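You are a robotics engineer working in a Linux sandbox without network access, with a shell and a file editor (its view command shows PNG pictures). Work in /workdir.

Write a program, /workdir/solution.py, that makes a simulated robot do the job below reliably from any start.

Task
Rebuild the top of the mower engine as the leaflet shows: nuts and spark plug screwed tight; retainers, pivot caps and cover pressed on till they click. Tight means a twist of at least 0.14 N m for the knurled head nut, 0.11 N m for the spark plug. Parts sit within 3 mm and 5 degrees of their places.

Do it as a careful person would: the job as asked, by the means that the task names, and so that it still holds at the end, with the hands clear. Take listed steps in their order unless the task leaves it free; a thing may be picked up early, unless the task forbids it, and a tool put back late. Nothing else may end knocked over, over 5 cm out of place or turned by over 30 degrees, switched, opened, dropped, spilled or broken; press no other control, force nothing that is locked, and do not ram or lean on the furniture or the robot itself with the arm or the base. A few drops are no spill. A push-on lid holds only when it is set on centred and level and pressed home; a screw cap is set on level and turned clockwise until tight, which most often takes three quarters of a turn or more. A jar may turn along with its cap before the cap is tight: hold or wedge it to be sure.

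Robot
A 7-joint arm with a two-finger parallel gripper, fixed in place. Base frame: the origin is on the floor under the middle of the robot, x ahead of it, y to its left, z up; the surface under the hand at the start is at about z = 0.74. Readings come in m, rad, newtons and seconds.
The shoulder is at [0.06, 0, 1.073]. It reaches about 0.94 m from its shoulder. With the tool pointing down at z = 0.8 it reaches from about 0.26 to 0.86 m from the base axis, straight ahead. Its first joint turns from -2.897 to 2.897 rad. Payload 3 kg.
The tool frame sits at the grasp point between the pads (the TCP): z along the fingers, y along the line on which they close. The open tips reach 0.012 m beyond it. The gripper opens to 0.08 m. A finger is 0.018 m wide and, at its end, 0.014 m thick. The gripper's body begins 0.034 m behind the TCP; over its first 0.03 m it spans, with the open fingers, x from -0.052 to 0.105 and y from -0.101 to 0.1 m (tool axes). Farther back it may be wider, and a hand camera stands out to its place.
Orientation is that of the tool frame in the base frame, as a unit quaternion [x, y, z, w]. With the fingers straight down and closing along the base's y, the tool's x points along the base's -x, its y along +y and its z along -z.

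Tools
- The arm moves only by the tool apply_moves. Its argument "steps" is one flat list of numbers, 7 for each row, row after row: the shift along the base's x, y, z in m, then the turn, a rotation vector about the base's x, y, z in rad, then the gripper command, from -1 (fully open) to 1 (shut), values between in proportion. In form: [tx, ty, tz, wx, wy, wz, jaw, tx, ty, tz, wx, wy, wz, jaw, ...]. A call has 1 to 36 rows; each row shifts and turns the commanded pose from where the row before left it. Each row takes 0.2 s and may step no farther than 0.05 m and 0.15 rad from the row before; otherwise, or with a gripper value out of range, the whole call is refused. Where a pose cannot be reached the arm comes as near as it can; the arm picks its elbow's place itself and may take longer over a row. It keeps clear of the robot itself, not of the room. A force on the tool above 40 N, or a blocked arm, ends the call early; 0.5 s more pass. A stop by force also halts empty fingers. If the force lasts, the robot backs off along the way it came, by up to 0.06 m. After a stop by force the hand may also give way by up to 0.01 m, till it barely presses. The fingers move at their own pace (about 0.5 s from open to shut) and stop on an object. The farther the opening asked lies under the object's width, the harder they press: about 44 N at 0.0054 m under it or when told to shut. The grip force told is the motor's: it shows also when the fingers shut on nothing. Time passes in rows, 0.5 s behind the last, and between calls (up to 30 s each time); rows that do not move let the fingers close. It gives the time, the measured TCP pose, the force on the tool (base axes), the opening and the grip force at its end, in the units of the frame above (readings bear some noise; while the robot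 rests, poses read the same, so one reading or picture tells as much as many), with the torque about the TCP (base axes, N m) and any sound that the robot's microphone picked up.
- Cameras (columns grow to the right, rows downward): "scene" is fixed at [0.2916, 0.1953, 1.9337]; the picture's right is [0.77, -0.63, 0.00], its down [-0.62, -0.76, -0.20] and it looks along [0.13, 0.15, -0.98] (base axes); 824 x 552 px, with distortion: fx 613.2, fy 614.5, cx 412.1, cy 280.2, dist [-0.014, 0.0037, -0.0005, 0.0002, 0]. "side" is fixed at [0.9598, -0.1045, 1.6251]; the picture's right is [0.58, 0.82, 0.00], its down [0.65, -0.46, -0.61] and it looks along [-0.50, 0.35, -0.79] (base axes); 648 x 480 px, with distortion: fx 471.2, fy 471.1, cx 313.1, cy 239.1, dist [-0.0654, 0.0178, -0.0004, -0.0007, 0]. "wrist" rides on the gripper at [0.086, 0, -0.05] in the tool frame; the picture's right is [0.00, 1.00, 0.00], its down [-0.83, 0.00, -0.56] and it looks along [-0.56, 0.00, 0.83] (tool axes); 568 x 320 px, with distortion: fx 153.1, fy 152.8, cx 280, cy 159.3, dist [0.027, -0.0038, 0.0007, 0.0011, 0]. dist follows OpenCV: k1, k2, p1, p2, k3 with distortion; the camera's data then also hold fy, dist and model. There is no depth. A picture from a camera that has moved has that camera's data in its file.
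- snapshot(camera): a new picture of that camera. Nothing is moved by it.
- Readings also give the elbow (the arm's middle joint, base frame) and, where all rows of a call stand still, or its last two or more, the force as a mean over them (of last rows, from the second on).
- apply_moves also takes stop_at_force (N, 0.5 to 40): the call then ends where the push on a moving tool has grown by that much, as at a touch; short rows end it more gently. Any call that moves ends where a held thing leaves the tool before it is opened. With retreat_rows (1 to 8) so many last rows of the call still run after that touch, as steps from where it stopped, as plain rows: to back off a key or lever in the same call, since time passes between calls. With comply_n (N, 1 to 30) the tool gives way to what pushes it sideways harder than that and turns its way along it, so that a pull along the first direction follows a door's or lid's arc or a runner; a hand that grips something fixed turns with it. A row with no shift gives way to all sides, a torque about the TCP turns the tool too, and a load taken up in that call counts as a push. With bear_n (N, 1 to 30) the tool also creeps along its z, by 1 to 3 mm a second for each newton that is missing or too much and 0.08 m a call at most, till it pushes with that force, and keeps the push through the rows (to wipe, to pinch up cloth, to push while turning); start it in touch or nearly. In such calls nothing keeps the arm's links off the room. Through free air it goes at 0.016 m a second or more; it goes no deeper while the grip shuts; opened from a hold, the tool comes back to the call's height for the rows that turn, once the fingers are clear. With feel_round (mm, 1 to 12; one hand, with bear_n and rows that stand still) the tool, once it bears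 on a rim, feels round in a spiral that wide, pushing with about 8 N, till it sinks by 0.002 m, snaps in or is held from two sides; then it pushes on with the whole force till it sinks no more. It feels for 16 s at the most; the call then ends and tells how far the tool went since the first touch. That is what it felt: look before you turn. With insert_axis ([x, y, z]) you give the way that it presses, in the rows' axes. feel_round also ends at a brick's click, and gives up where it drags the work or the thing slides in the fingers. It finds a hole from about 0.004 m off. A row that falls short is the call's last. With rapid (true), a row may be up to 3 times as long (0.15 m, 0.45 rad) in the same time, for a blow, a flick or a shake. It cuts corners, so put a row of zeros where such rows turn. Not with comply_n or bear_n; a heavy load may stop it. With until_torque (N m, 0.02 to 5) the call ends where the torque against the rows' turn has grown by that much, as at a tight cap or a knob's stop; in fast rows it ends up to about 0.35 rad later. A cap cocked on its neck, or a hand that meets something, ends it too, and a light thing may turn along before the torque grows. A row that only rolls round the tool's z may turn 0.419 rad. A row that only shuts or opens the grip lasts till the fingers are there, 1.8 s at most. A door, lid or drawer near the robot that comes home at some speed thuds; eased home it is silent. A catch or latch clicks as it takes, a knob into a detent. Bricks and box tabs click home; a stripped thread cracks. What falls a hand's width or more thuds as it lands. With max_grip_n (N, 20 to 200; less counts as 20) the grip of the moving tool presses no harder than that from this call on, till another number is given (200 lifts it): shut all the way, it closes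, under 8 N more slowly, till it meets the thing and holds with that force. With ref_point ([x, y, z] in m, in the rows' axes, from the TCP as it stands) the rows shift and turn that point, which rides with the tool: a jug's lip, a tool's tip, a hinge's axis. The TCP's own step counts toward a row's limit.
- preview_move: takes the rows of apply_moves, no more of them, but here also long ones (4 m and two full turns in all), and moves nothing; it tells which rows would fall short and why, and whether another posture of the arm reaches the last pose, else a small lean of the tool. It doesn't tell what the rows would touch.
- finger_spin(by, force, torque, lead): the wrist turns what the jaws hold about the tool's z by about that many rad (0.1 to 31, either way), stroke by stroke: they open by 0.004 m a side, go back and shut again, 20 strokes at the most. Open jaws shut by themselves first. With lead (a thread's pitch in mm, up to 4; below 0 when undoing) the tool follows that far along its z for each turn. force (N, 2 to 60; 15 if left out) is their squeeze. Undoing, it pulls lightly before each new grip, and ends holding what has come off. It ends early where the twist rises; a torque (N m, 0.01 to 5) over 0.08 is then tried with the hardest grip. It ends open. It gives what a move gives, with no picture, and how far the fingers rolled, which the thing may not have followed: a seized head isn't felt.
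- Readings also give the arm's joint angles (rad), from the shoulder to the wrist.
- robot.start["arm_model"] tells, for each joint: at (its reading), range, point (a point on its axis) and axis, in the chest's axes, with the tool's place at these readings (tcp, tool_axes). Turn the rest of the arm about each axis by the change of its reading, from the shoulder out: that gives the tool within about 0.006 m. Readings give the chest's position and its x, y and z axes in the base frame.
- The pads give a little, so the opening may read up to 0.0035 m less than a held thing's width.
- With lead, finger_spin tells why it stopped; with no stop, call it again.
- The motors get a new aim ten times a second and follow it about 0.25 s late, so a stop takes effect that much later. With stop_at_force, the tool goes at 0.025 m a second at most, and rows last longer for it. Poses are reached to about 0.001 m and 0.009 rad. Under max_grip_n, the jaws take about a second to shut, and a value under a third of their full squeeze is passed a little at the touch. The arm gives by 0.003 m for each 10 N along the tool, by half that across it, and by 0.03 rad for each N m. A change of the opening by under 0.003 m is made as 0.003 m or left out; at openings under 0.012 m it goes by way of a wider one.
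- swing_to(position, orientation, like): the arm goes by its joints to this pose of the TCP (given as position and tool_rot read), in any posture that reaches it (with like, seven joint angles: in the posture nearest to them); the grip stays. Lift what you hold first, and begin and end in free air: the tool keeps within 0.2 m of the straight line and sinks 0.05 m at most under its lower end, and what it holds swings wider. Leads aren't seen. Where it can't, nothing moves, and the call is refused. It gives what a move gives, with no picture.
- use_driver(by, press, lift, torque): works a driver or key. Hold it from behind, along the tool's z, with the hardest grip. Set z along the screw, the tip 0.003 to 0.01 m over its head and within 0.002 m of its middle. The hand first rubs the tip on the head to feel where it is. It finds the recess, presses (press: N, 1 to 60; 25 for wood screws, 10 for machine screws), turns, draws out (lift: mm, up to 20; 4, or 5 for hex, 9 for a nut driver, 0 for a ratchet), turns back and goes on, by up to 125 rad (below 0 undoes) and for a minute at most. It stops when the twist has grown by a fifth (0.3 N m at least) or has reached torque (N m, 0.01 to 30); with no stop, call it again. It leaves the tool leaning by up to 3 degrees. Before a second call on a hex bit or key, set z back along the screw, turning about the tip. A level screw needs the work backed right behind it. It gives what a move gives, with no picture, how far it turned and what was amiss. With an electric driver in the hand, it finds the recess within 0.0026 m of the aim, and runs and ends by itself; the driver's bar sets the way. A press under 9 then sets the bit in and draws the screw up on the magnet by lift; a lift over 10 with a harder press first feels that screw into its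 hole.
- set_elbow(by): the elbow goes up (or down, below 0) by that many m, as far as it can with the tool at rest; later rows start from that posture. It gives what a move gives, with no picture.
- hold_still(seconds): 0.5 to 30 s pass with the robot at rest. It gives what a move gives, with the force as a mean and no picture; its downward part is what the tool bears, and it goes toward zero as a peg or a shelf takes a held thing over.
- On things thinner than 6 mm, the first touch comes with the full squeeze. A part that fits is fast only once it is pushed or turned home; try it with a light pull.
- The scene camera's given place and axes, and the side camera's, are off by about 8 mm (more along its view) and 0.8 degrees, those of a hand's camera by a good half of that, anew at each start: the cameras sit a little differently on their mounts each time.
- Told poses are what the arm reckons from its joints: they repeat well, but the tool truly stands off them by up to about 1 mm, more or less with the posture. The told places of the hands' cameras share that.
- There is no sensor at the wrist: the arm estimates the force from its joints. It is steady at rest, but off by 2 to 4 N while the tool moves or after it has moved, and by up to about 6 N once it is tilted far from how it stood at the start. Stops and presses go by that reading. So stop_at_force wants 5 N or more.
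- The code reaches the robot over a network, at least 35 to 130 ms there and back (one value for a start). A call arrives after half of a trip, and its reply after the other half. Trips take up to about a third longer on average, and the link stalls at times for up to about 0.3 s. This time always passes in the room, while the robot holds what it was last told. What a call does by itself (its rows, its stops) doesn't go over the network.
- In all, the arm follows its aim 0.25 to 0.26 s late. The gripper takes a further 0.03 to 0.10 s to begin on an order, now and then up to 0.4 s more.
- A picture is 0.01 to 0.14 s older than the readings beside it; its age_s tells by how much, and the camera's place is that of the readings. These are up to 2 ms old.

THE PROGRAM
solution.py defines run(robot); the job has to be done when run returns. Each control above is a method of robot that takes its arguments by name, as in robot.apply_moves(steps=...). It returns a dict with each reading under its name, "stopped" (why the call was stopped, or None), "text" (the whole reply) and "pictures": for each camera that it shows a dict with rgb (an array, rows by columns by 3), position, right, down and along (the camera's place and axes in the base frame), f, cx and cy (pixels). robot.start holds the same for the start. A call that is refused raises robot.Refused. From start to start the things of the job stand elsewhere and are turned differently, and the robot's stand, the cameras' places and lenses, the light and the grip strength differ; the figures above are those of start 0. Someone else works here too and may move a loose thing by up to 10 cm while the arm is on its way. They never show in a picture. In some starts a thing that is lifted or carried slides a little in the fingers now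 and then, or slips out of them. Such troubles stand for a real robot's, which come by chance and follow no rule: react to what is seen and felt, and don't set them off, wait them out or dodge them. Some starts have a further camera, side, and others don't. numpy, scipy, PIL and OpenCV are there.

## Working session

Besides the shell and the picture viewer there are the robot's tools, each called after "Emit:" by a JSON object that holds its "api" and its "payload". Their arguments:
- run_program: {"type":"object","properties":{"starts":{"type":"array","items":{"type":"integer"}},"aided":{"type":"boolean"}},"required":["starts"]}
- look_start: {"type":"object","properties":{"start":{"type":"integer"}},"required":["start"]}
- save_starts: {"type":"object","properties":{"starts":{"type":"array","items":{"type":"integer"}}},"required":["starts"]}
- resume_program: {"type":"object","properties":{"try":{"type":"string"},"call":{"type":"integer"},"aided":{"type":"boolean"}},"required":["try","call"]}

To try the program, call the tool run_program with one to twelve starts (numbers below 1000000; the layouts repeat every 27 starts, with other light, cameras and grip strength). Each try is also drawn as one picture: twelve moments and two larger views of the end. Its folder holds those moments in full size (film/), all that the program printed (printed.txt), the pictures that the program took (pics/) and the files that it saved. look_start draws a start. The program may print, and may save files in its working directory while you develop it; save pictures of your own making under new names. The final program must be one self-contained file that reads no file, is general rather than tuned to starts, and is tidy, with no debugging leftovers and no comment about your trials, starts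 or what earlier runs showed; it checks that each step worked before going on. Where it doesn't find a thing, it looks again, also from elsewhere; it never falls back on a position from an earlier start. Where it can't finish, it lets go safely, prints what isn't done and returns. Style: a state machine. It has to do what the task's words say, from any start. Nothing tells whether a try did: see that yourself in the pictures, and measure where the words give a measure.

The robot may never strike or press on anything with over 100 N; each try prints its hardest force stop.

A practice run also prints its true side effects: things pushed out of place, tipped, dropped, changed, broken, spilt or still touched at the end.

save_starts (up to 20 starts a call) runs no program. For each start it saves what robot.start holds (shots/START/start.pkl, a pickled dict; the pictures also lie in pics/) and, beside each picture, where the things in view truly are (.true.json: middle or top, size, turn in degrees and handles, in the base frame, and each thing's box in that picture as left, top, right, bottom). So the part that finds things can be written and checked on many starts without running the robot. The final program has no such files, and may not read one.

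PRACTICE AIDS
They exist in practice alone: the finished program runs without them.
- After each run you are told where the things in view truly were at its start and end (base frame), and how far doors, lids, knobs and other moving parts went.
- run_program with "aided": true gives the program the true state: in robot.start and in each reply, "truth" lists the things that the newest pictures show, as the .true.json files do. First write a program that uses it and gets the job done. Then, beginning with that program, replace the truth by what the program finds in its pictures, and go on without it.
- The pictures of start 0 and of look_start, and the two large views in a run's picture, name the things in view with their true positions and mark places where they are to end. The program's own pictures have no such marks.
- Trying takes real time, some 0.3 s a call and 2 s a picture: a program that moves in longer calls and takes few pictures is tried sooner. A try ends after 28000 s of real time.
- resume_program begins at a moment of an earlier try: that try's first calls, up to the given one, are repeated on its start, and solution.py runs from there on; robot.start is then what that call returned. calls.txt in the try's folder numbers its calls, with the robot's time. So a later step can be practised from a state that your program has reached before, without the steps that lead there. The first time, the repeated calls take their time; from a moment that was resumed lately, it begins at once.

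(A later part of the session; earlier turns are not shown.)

View /workdir/tmp/b.png

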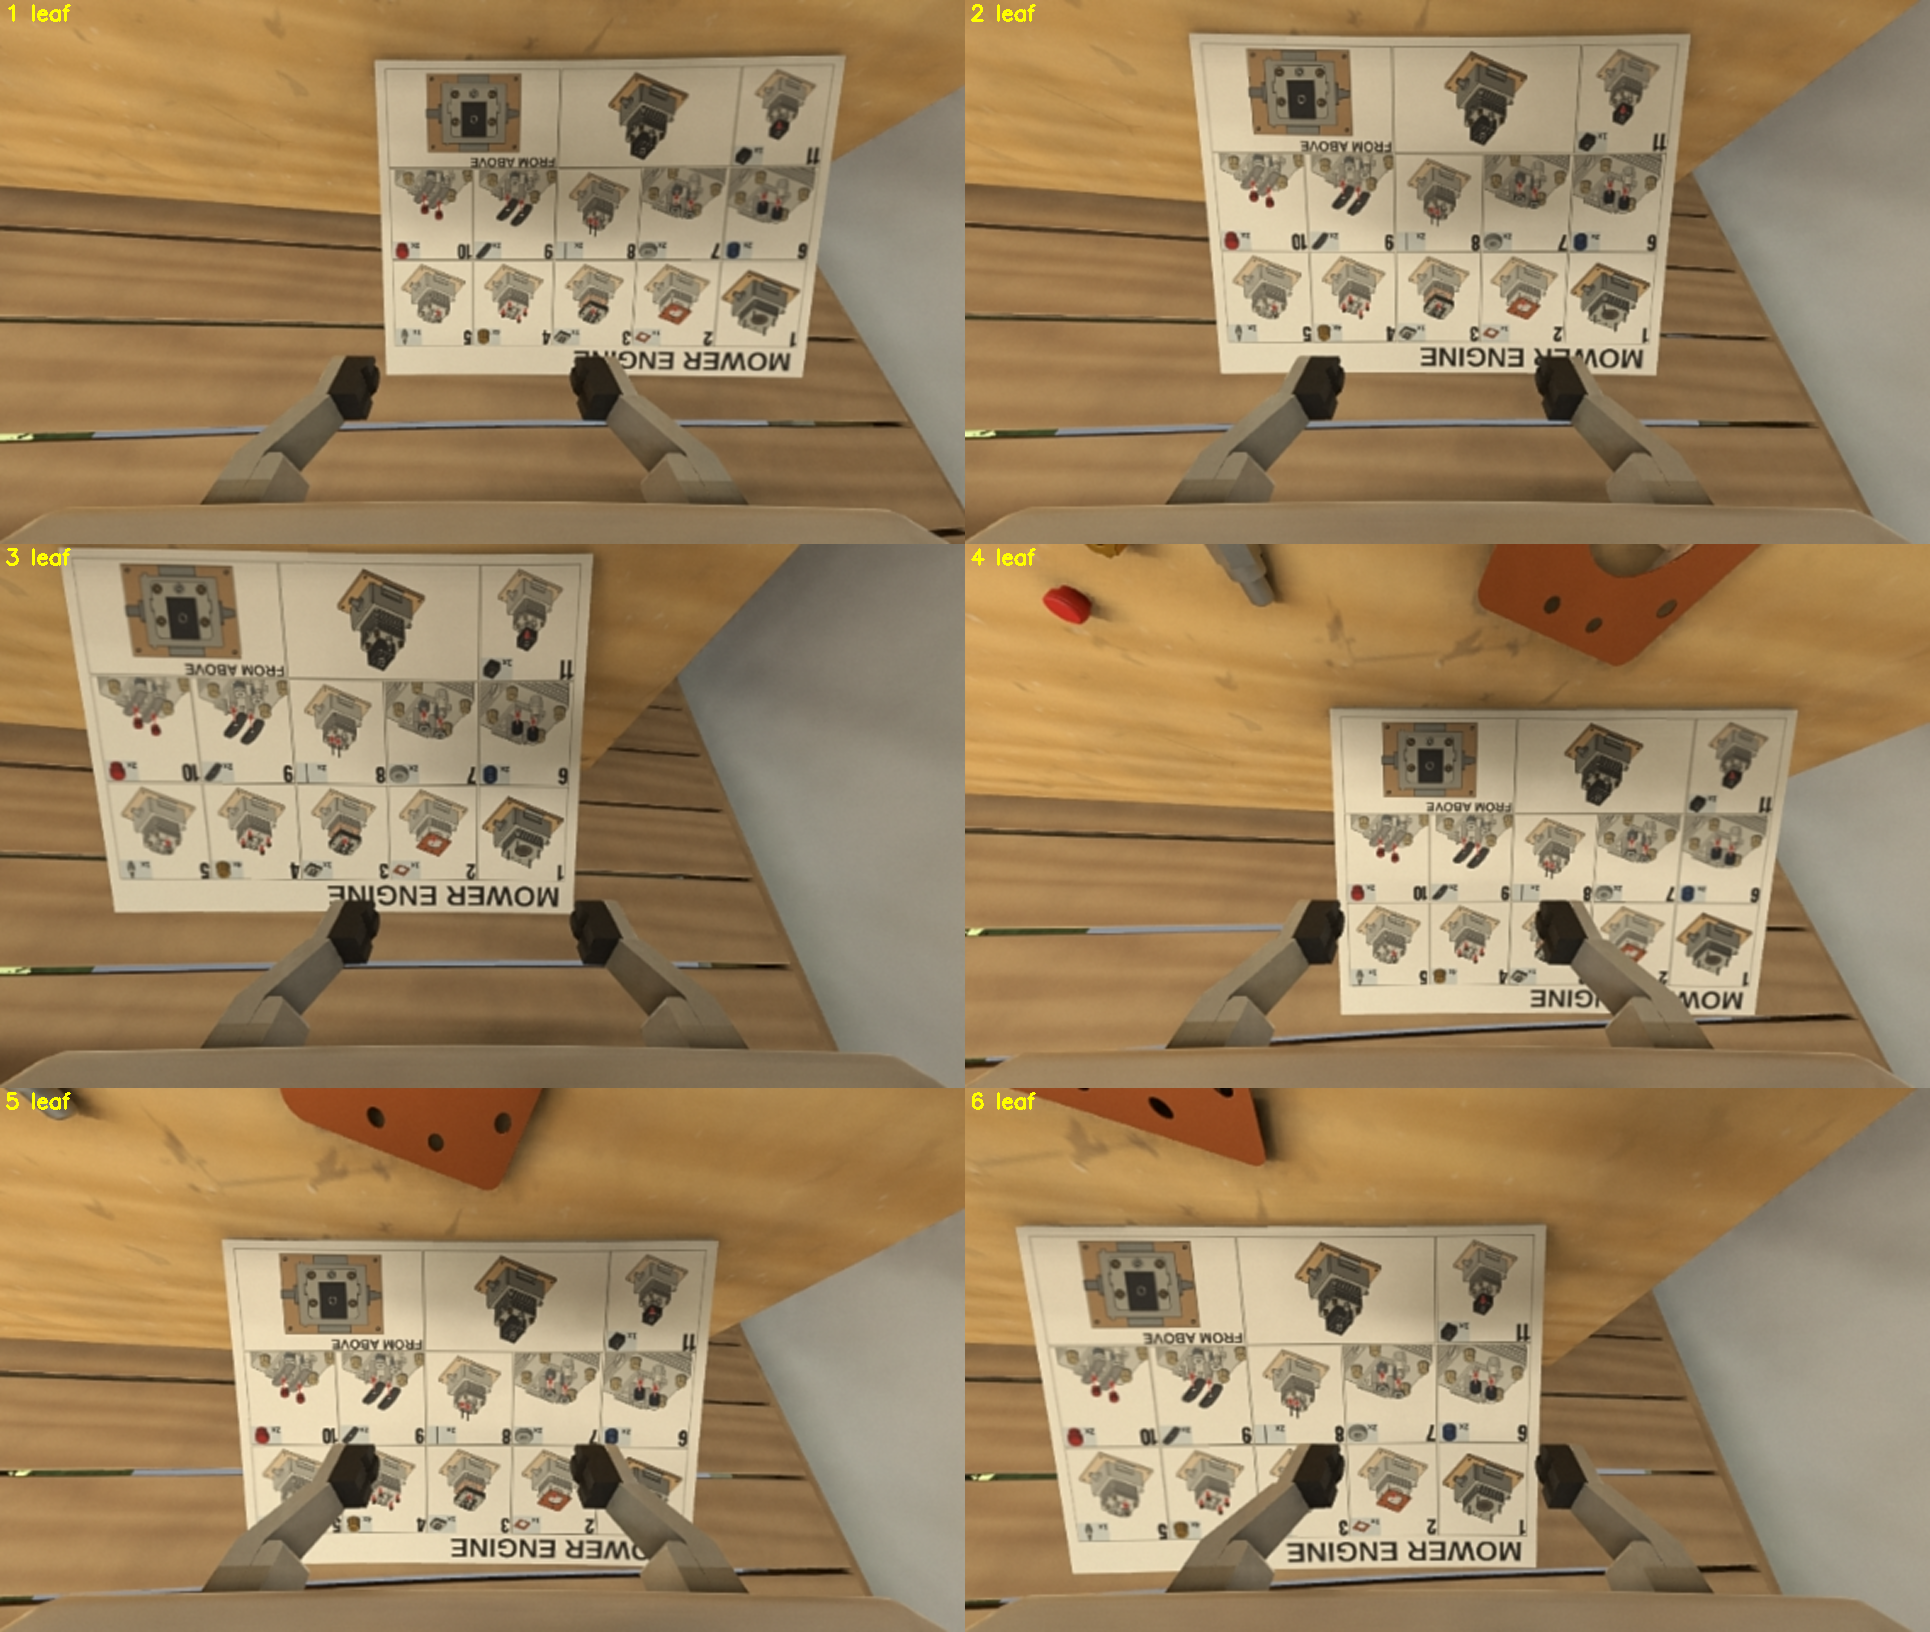

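View /workdir/tmp/c.png

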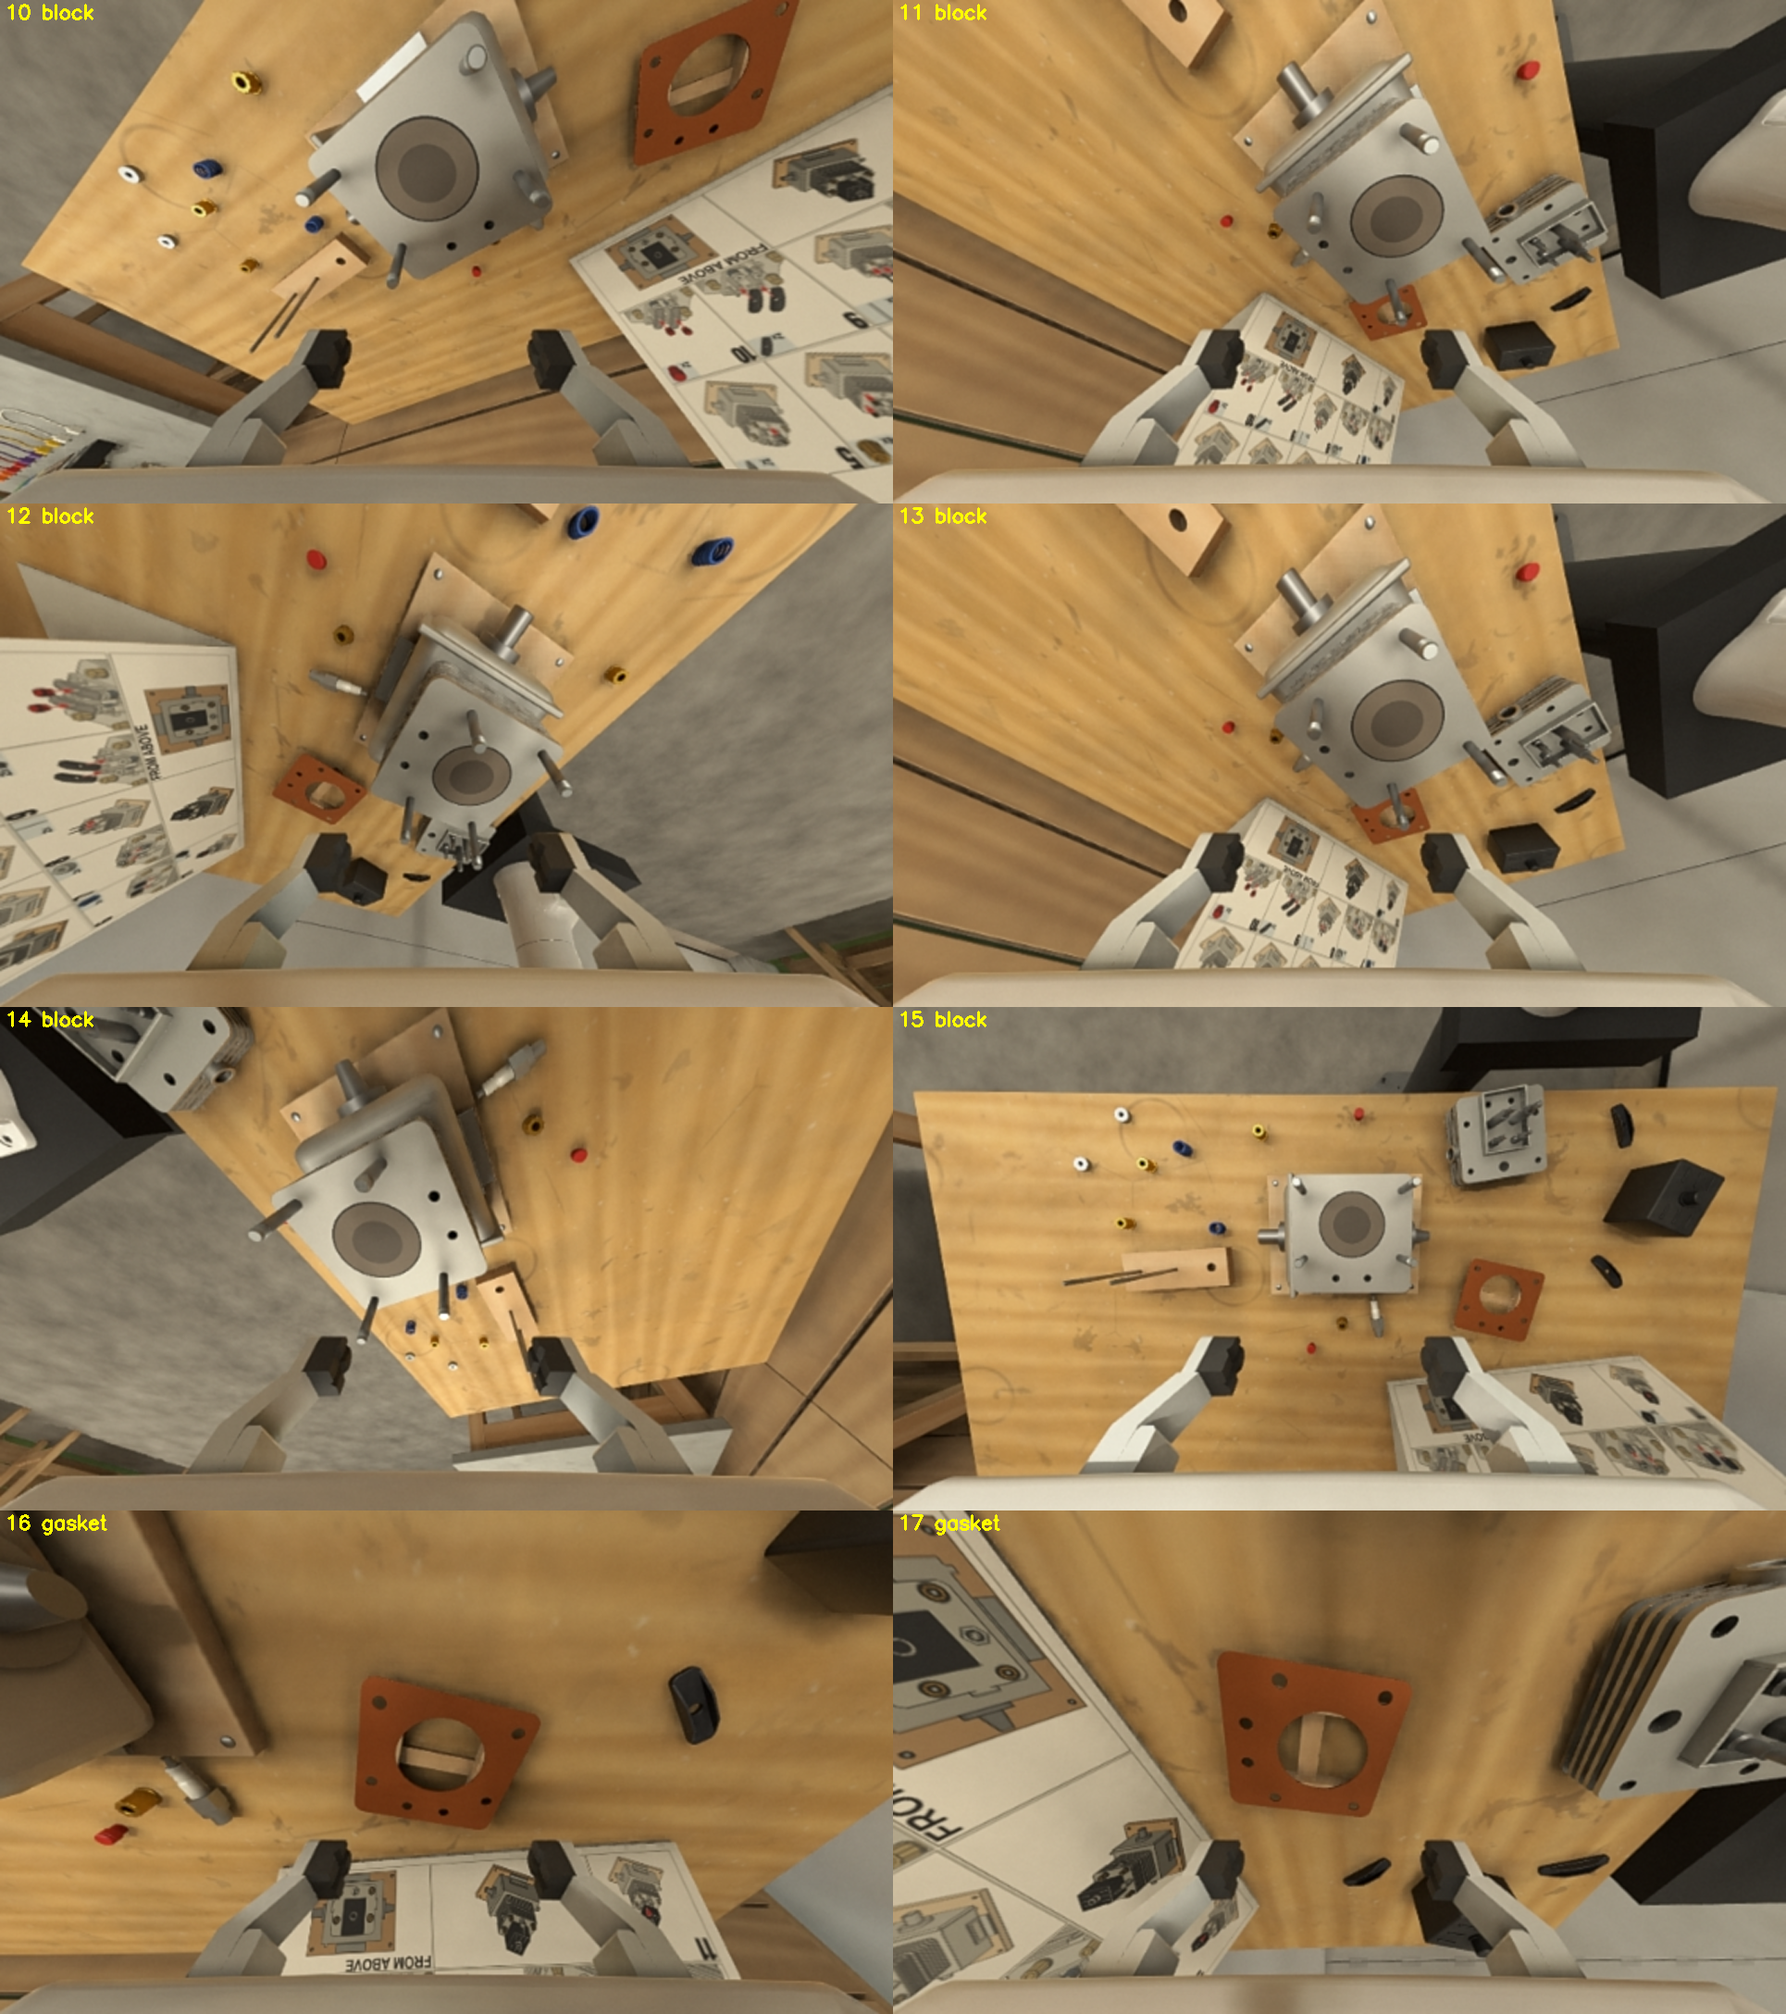

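View /workdir/tmp/a.png

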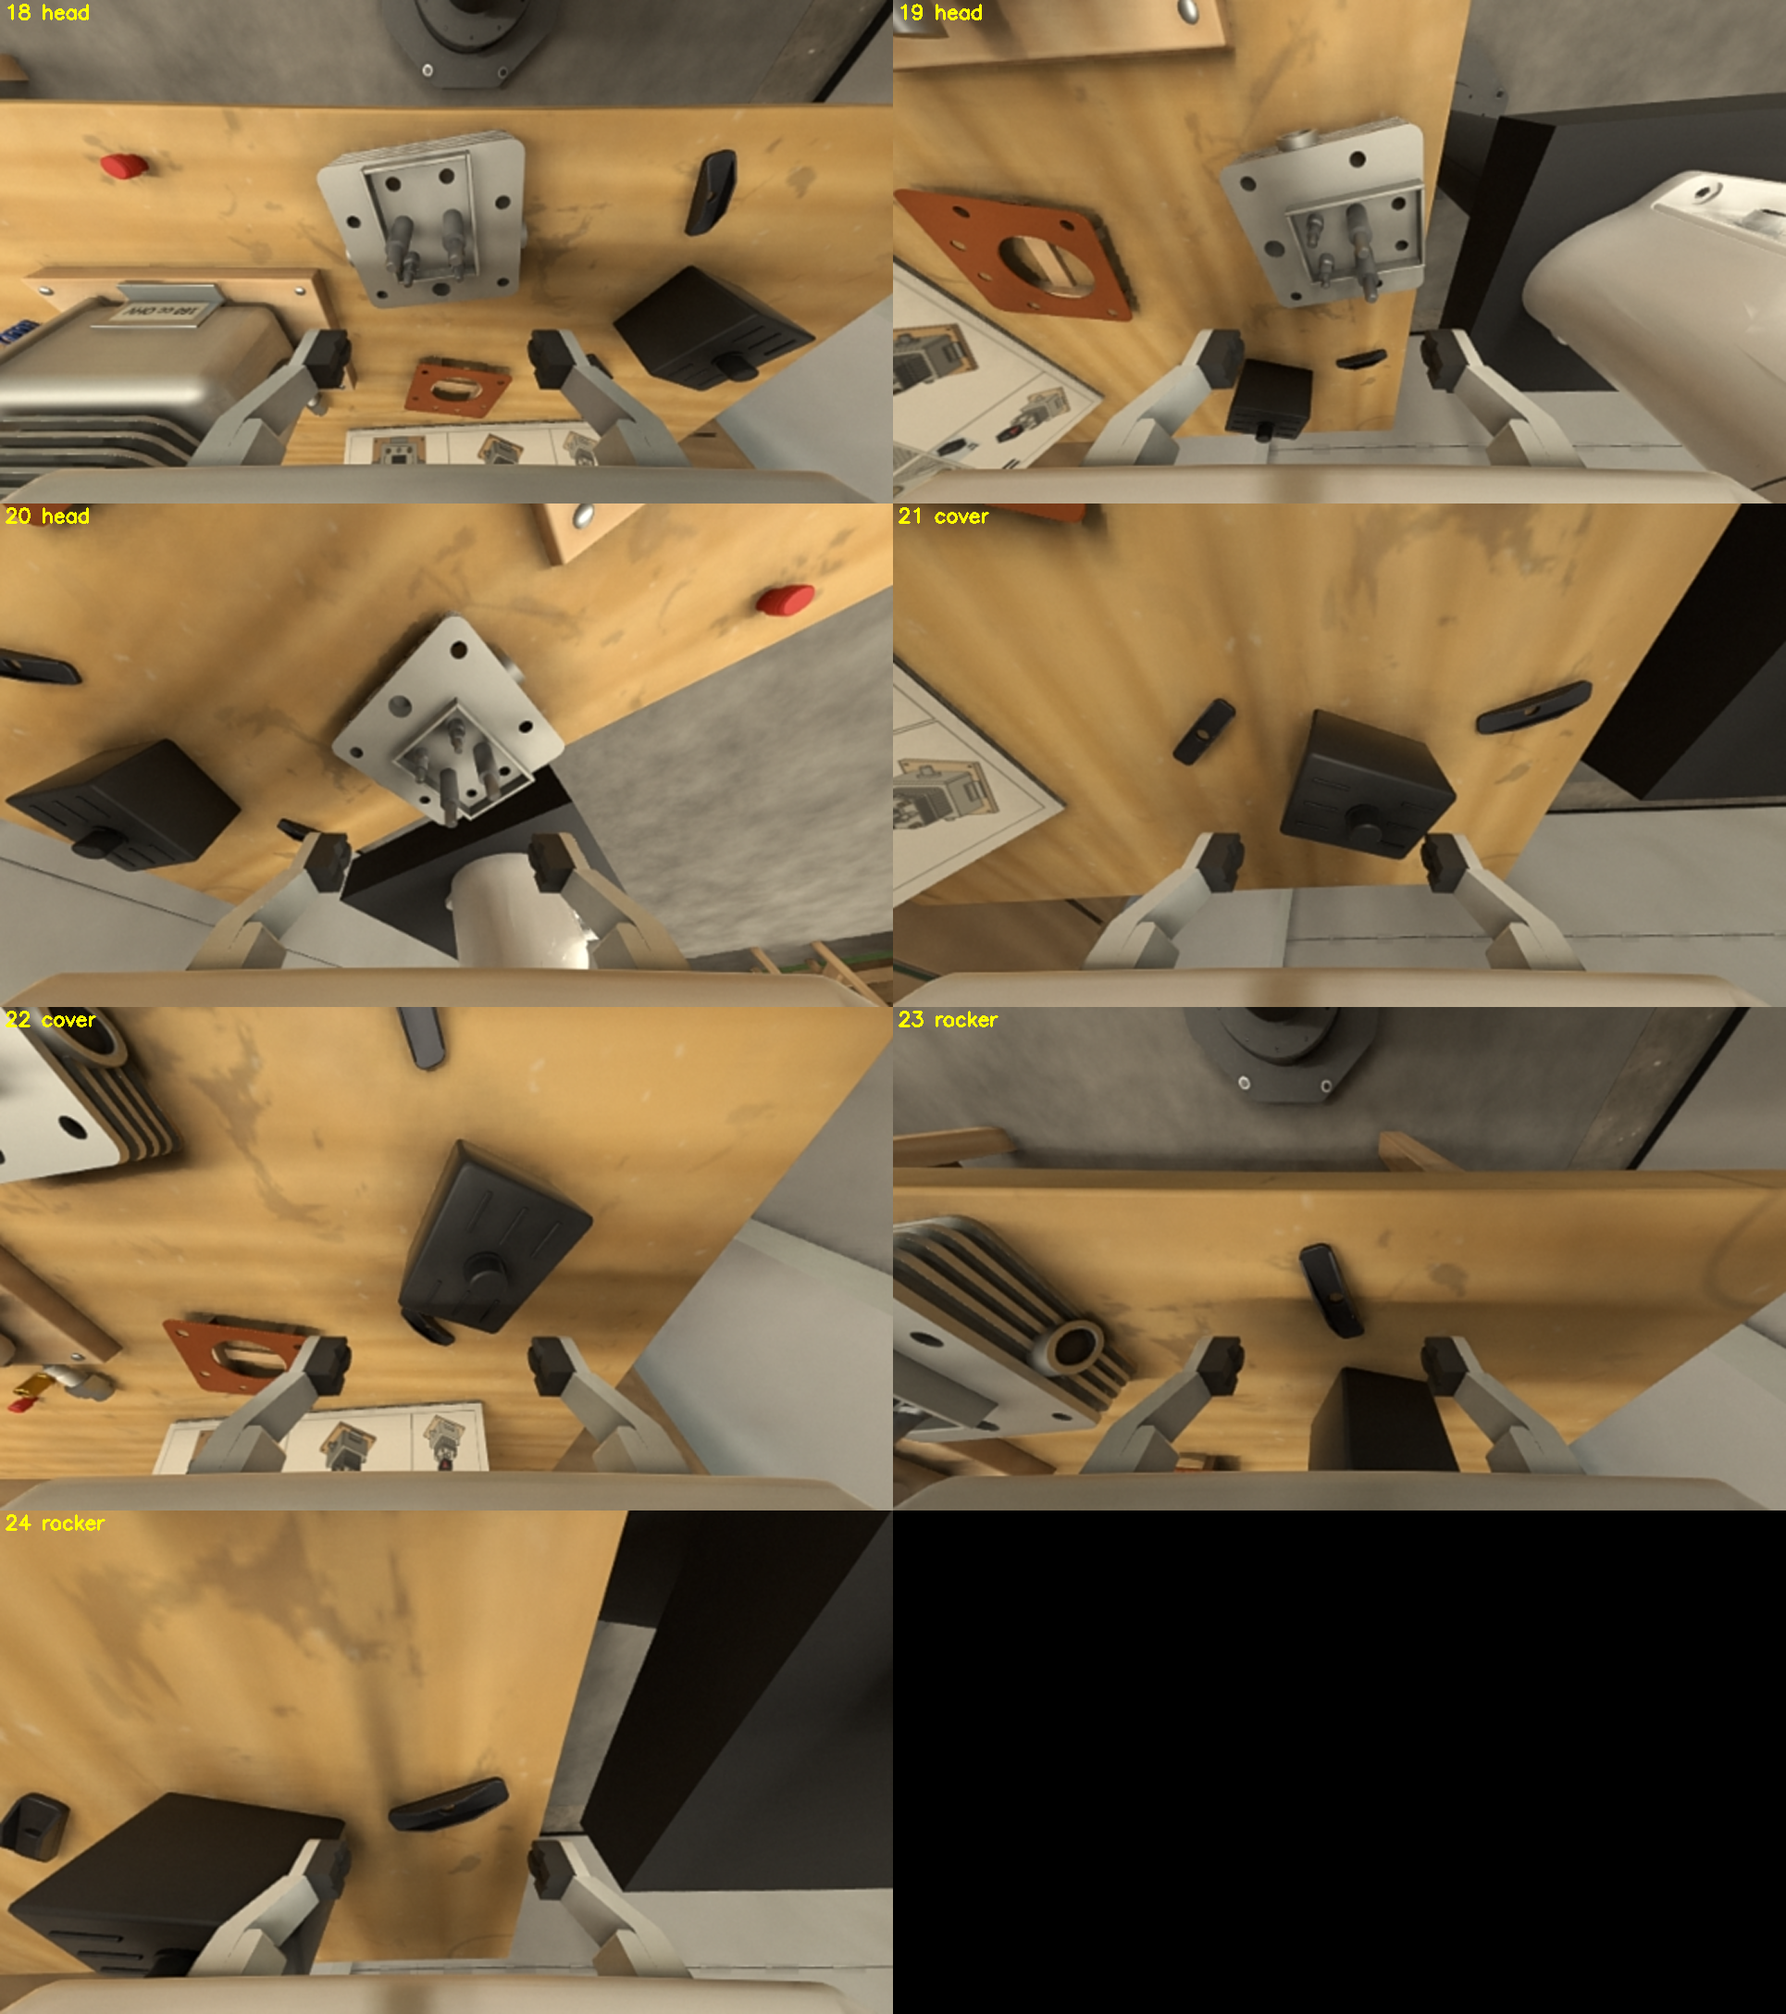

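```bash
cd /workdir; cat > dev/base0.py <<'E'
import numpy as np, pickle, time, os
from scipy.spatial.transform import Rotation as Rot
LOG=[]
def tool(yaw,pitch=0.):
    return (Rot.from_euler('z',yaw)*Rot.from_euler('y',-pitch)*Rot.from_quat([0,1,0,0]))
class A:
    def __init__(s,robot):
        s.r=robot; s.last=robot.start; s.jaw=-1
        s.p=np.array(s.last['position']); s.R=Rot.from_quat(s.last['tool_rot'])
    def rep(s,tag):
        e=np.array(s.last['position'])-s.p; er=(Rot.from_quat(s.last['tool_rot'])*s.R.inv()).as_rotvec()
        print(tag,s.last['position'],np.round(e*1000,1),np.round(er*1000,0),s.last['stopped'],s.last['ft_force'],s.last['finger_gap'],s.last['time'],s.last['joint angles'])
    def move(s,p,R=None,still=1,step=.045,**kw):
        R=s.R if R is None else R
        d=np.array(p)-s.p; w=(R*s.R.inv()).as_rotvec()
        n=int(max(1,np.ceil(np.linalg.norm(d)/step),np.ceil(np.linalg.norm(w)/.14)))
        s.last=s.r.apply_moves(steps=[float(v) for v in list(np.r_[d/n,w/n,s.jaw])*n+[0,0,0,0,0,0,s.jaw]*still],**kw)
        s.p=np.array(p,float); s.R=R; s.rep('move')
        if np.linalg.norm(np.array(s.last['position'])-s.p)>.005 or s.last['stopped']:
            print(s.last['text']); s.p=np.array(s.last['position']); s.R=Rot.from_quat(s.last['tool_rot'])
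    def snap(s,tag,cam='wrist'):
        r=s.r.snapshot(camera=cam)
        p=r['pictures'][cam]
        LOG.append((tag,{k:v for k,v in s.last.items() if k!='pictures'},dict(p)))
        return r
E
cat dev/base0.py > solution.py; cat >> solution.py <<'E'
def run(robot):
    a=A(robot)
    a.move([.3,.45,1.12],tool(.7))
    for i in range(3): a.move(a.p,still=0)
    print('steps x')
    for i in range(6): a.move(a.p+[.0004,0,0],still=0)
    for i in range(6): a.move(a.p-[.0004,0,0],still=0)
    print('steps z')
    for i in range(6): a.move(a.p-[0,0,.0004],still=0)
    print('steps rz')
    for i in range(6): a.move(a.p,Rot.from_rotvec([0,0,.004])*a.R,still=0)
    print('steps rx')
    for i in range(6): a.move(a.p,Rot.from_rotvec([.004,0,0])*a.R,still=0)
    c=np.array([.485,.455])
    def at(c,yaw,z,back=0,pitch=0):
        a.move([c[0]+back*np.cos(yaw),c[1]+back*np.sin(yaw),z],tool(yaw,pitch))
    for yaw in (-.8,0,.8,1.6,2.4,3.2,3.9):
        at(c,yaw,1.0,.02); a.snap('block')
    for yaw in (3.9,2.4,.8,-.8):
        at(c,yaw,1.03,.03,-.5); a.snap('block')
    for yaw in (-.8,.8,2.4):
        at(c,yaw,1.0,-.09,.35); a.snap('block')
    a.move([.25,.5,1.05],tool(1.2))
    c=np.array([.169,.53])
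    for yaw in (-.4,.4,1.2,2.0,2.8,3.6,4.3):
        at(c,yaw,.85,.02); a.snap('head')
    for yaw in (4.3,2.8,1.2,-.2):
        at(c,yaw,.87,.03,-.5); a.snap('head')
    a.move([.15,.6,.95],tool(1.2))
    c=np.array([.325,.631])
    for yaw in (1.2,2.4,3.4):
        at(c,yaw,.86,.0); a.snap('gasket')
    a.move([.15,.6,.95],tool(1.6))
    c=np.array([.10,.665])
    for yaw in (3.8,2.8,1.8,.8,-.2):
        at(c,yaw,.85,.02); a.snap('cover')
    a.move([.3,.45,1.1],tool(.5))
    a.move([.55,.2,1.1],tool(0))
    a.move([.55,.13,.9],tool(-.8))
    for yaw in (-.8,.4,1.8):
        a.move([.59,.12,.79],tool(yaw)); a.snap('spring')
    a.move([.59,.12,.85],tool(-.8))
    a.move([.46,.18,.85],tool(-.8))
    for yaw in (-1.2,-.6,0):
        a.move([.47,.17,.79],tool(yaw)); a.snap('plug')
    a.move([.47,.17,.86],tool(0))
    a.move([.6,.0,.86],tool(0.3))
    a.move([.665,-.03,.765],tool(0.3,.3)); a.snap('nut')
    a.move([.70,-.02,.775],tool(0.3,.45)); a.snap('nut')
    a.move([.66,.05,.85],tool(0.3,.3))
    a.move([.60,.27,.95],tool(0.3,0)); a.snap('holder')
    a.move([.66,.30,.92],tool(0.3,0)); a.snap('holder')
    a.move([.68,.42,1.0],tool(0.6,0))
    a.move([.74,.46,.80],tool(0.6,0.3)); a.snap('ret')
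    pickle.dump(LOG,open('log.pkl','wb'))
E
```

```text
(no output)
```

Emit:
{"api": "run_program", "payload": {"starts": [3]}}

```text
start 3: the program ran to its end; ended at 157 s after 134 calls; force stops 0; side effects: none; picture: runs/006_start3/film.png
truly, at the start (base frame, m): copper head gasket middle [0.325, 0.631, 0.755], turned -38.0 degrees; cylinder head middle [0.169, 0.53, 0.78], turned 110.0 degrees; push rod middle [0.677, 0.316, 0.808], turned -46.0 degrees; valve spring middle [0.6, 0.103, 0.75], turned 57.0 degrees; rocker arm middle [0.244, 0.834, 0.745], turned 172.0 degrees; push rod middle [0.712, 0.277, 0.808], turned -46.0 degrees; valve spring middle [0.673, 0.481, 0.75], turned -108.0 degrees; rocker arm middle [0.407, 0.706, 0.745], turned 1.0 degrees; knurled head nut middle [0.539, 0.266, 0.749], turned -26.0 degrees; knurled head nut middle [0.514, 0.223, 0.749], turned 132.0 degrees; knurled head nut middle [0.703, -0.018, 0.749], turned 86.0 degrees; knurled head nut middle [0.553, 0.21, 0.749], turned 41.0 degrees; spark plug middle [0.45, 0.205, 0.75], turned -124.0 degrees; spring retainer middle [0.557, 0.576, 0.744], turned 118.0 degrees; spring retainer middle [0.755, 0.442, 0.744], turned 97.0 degrees; red pivot cap middle [0.589, 0.148, 0.748], turned 51.0 degrees
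truly, at the end (base frame, m): copper head gasket middle [0.325, 0.631, 0.755], turned -38.0 degrees; cylinder head middle [0.169, 0.53, 0.78], turned 110.0 degrees; push rod middle [0.677, 0.316, 0.808], turned -46.0 degrees; valve spring middle [0.6, 0.103, 0.75], turned 57.0 degrees; rocker arm middle [0.244, 0.834, 0.745], turned 172.0 degrees; push rod middle [0.712, 0.277, 0.808], turned -46.0 degrees; valve spring middle [0.673, 0.481, 0.75], turned -108.0 degrees; rocker arm middle [0.407, 0.706, 0.745], turned 1.0 degrees; knurled head nut middle [0.539, 0.266, 0.749], turned -26.0 degrees; knurled head nut middle [0.514, 0.223, 0.749], turned 132.0 degrees; knurled head nut middle [0.703, -0.018, 0.749], turned 86.0 degrees; knurled head nut middle [0.553, 0.21, 0.749], turned 41.0 degrees; spark plug middle [0.45, 0.205, 0.75], turned -124.0 degrees; spring retainer middle [0.557, 0.576, 0.744], turned 118.0 degrees; spring retainer middle [0.755, 0.442, 0.744], turned 97.0 degrees; red pivot cap middle [0.589, 0.148, 0.748], turned 51.0 degrees
] [ 2. -1. -1.] None [1.3, 1.6, 0.6] 0.08 124.6 [0.654, 0.168, -0.389, 2.365, 0.11, 0.621, 0.983]
move [0.5916, 0.1211, 0.7906] [1.6 1.1 0.6] [0. 0. 3.] None [1.0, 1.7, -0.3] 0.08 125.9 [0.572, 0.522, -0.316, 2.208, 0.358, 0.459, 0.771]
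move [0.5916, 0.121, 0.7902] [1.6 1.  0.2] [-0.  2.  1.] None [0.5, 1.8, 0.3] 0.08 128.6 [0.311, 0.496, -0.079, 2.217, 0.089, 0.435, -0.239]
move [0.5915, 0.121, 0.7906] [1.5 1.  0.6] [-1. -2.  2.] None [0.8, 0.2, 0.1] 0.08 131.4 [0.003, 0.504, 0.199, 2.215, -0.229, 0.44, -1.419]
move [0.5919, 0.1211, 0.8515] [1.9 1.1 1.5] [ 4. -2.  1.] None [0.9, 1.5, 0.0] 0.08 136.1 [0.529, 0.365, -0.293, 2.238, 0.202, 0.56, 0.881]
move [0.4608, 0.1811, 0.8517] [0.8 1.1 1.7] [ 3. -3.  3.] None [1.9, 1.1, -0.5] 0.08 137.6 [0.712, 0.129, -0.272, 2.601, 0.091, 0.415, 1.155]
move [0.4716, 0.1708, 0.7914] [1.6 0.8 1.4] [5. 4. 2.] None [0.6, 1.8, -0.2] 0.08 139.0 [0.688, 0.332, -0.239, 2.548, 0.297, 0.283, 1.372]
move [0.4713, 0.1718, 0.7914] [1.3 1.8 1.4] [1. 4. 7.] None [-0.3, 1.0, 0.7] 0.08 140.8 [0.557, 0.323, -0.133, 2.553, 0.159, 0.276, 0.873]
move [0.4715, 0.1714, 0.7913] [1.5 1.4 1.3] [-4.  4.  6.] None [1.1, 0.8, 0.2] 0.08 142.7 [0.426, 0.319, -0.026, 2.555, 0.019, 0.272, 0.377]
move [0.4711, 0.1714, 0.8618] [1.1 1.4 1.8] [-4.  4.  6.] None [0.1, 1.1, -0.2] 0.08 143.9 [0.433, 0.108, -0.035, 2.581, 0.002, 0.457, 0.391]
move [0.6008, 0.001, 0.8611] [0.8 1.  1.1] [-1.  6.  3.] None [-0.2, 0.7, -0.2] 0.08 145.8 [0.117, 0.321, -0.112, 2.253, 0.066, 0.576, -0.346]
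move [0.6666, -0.0289, 0.767] [1.6 1.1 2. ] [-1.  3. -2.] None [0.8, 1.1, -0.1] 0.08 147.1 [-0.147, 0.654, 0.122, 2.129, 0.323, 0.089, -0.675]
move [0.7017, -0.0187, 0.7759] [1.7 1.3 0.9] [-4.  5.  4.] None [0.0, 1.2, 0.4] 0.08 148.4 [-0.281, 0.723, 0.284, 2.072, 0.335, -0.051, -0.747]
move [0.6615, 0.0518, 0.8512] [1.5 1.8 1.2] [-1. -1.  3.] None [0.3, 0.9, -0.3] 0.08 149.8 [0.11, 0.435, -0.003, 2.215, 0.286, 0.206, -0.469]
move [0.6014, 0.2722, 0.9519] [1.4 2.2 1.9] [-4. -1.  1.] None [0.0, 2.2, -0.4] 0.08 152.0 [0.552, 0.309, -0.091, 1.981, 0.03, 0.853, 0.145]
move [0.6615, 0.3017, 0.9213] [1.5 1.7 1.3] [-4. -1.  1.] None [-0.2, 1.7, 0.3] 0.08 153.2 [0.534, 0.539, -0.079, 1.703, 0.045, 0.902, 0.138]
move [0.6814, 0.4215, 1.0015] [1.4 1.5 1.5] [-3.  1.  7.] None [0.1, 0.7, 0.2] 0.08 154.8 [0.592, 0.735, 0.007, 1.159, -0.007, 1.251, -0.007]
move [0.7416, 0.4612, 0.8015] [1.6 1.2 1.5] [-7.  1.  3.] None [0.6, 0.5, 1.0] 0.08 156.6 [0.609, 1.122, -0.021, 1.084, 0.023, 0.642, -0.019]
```

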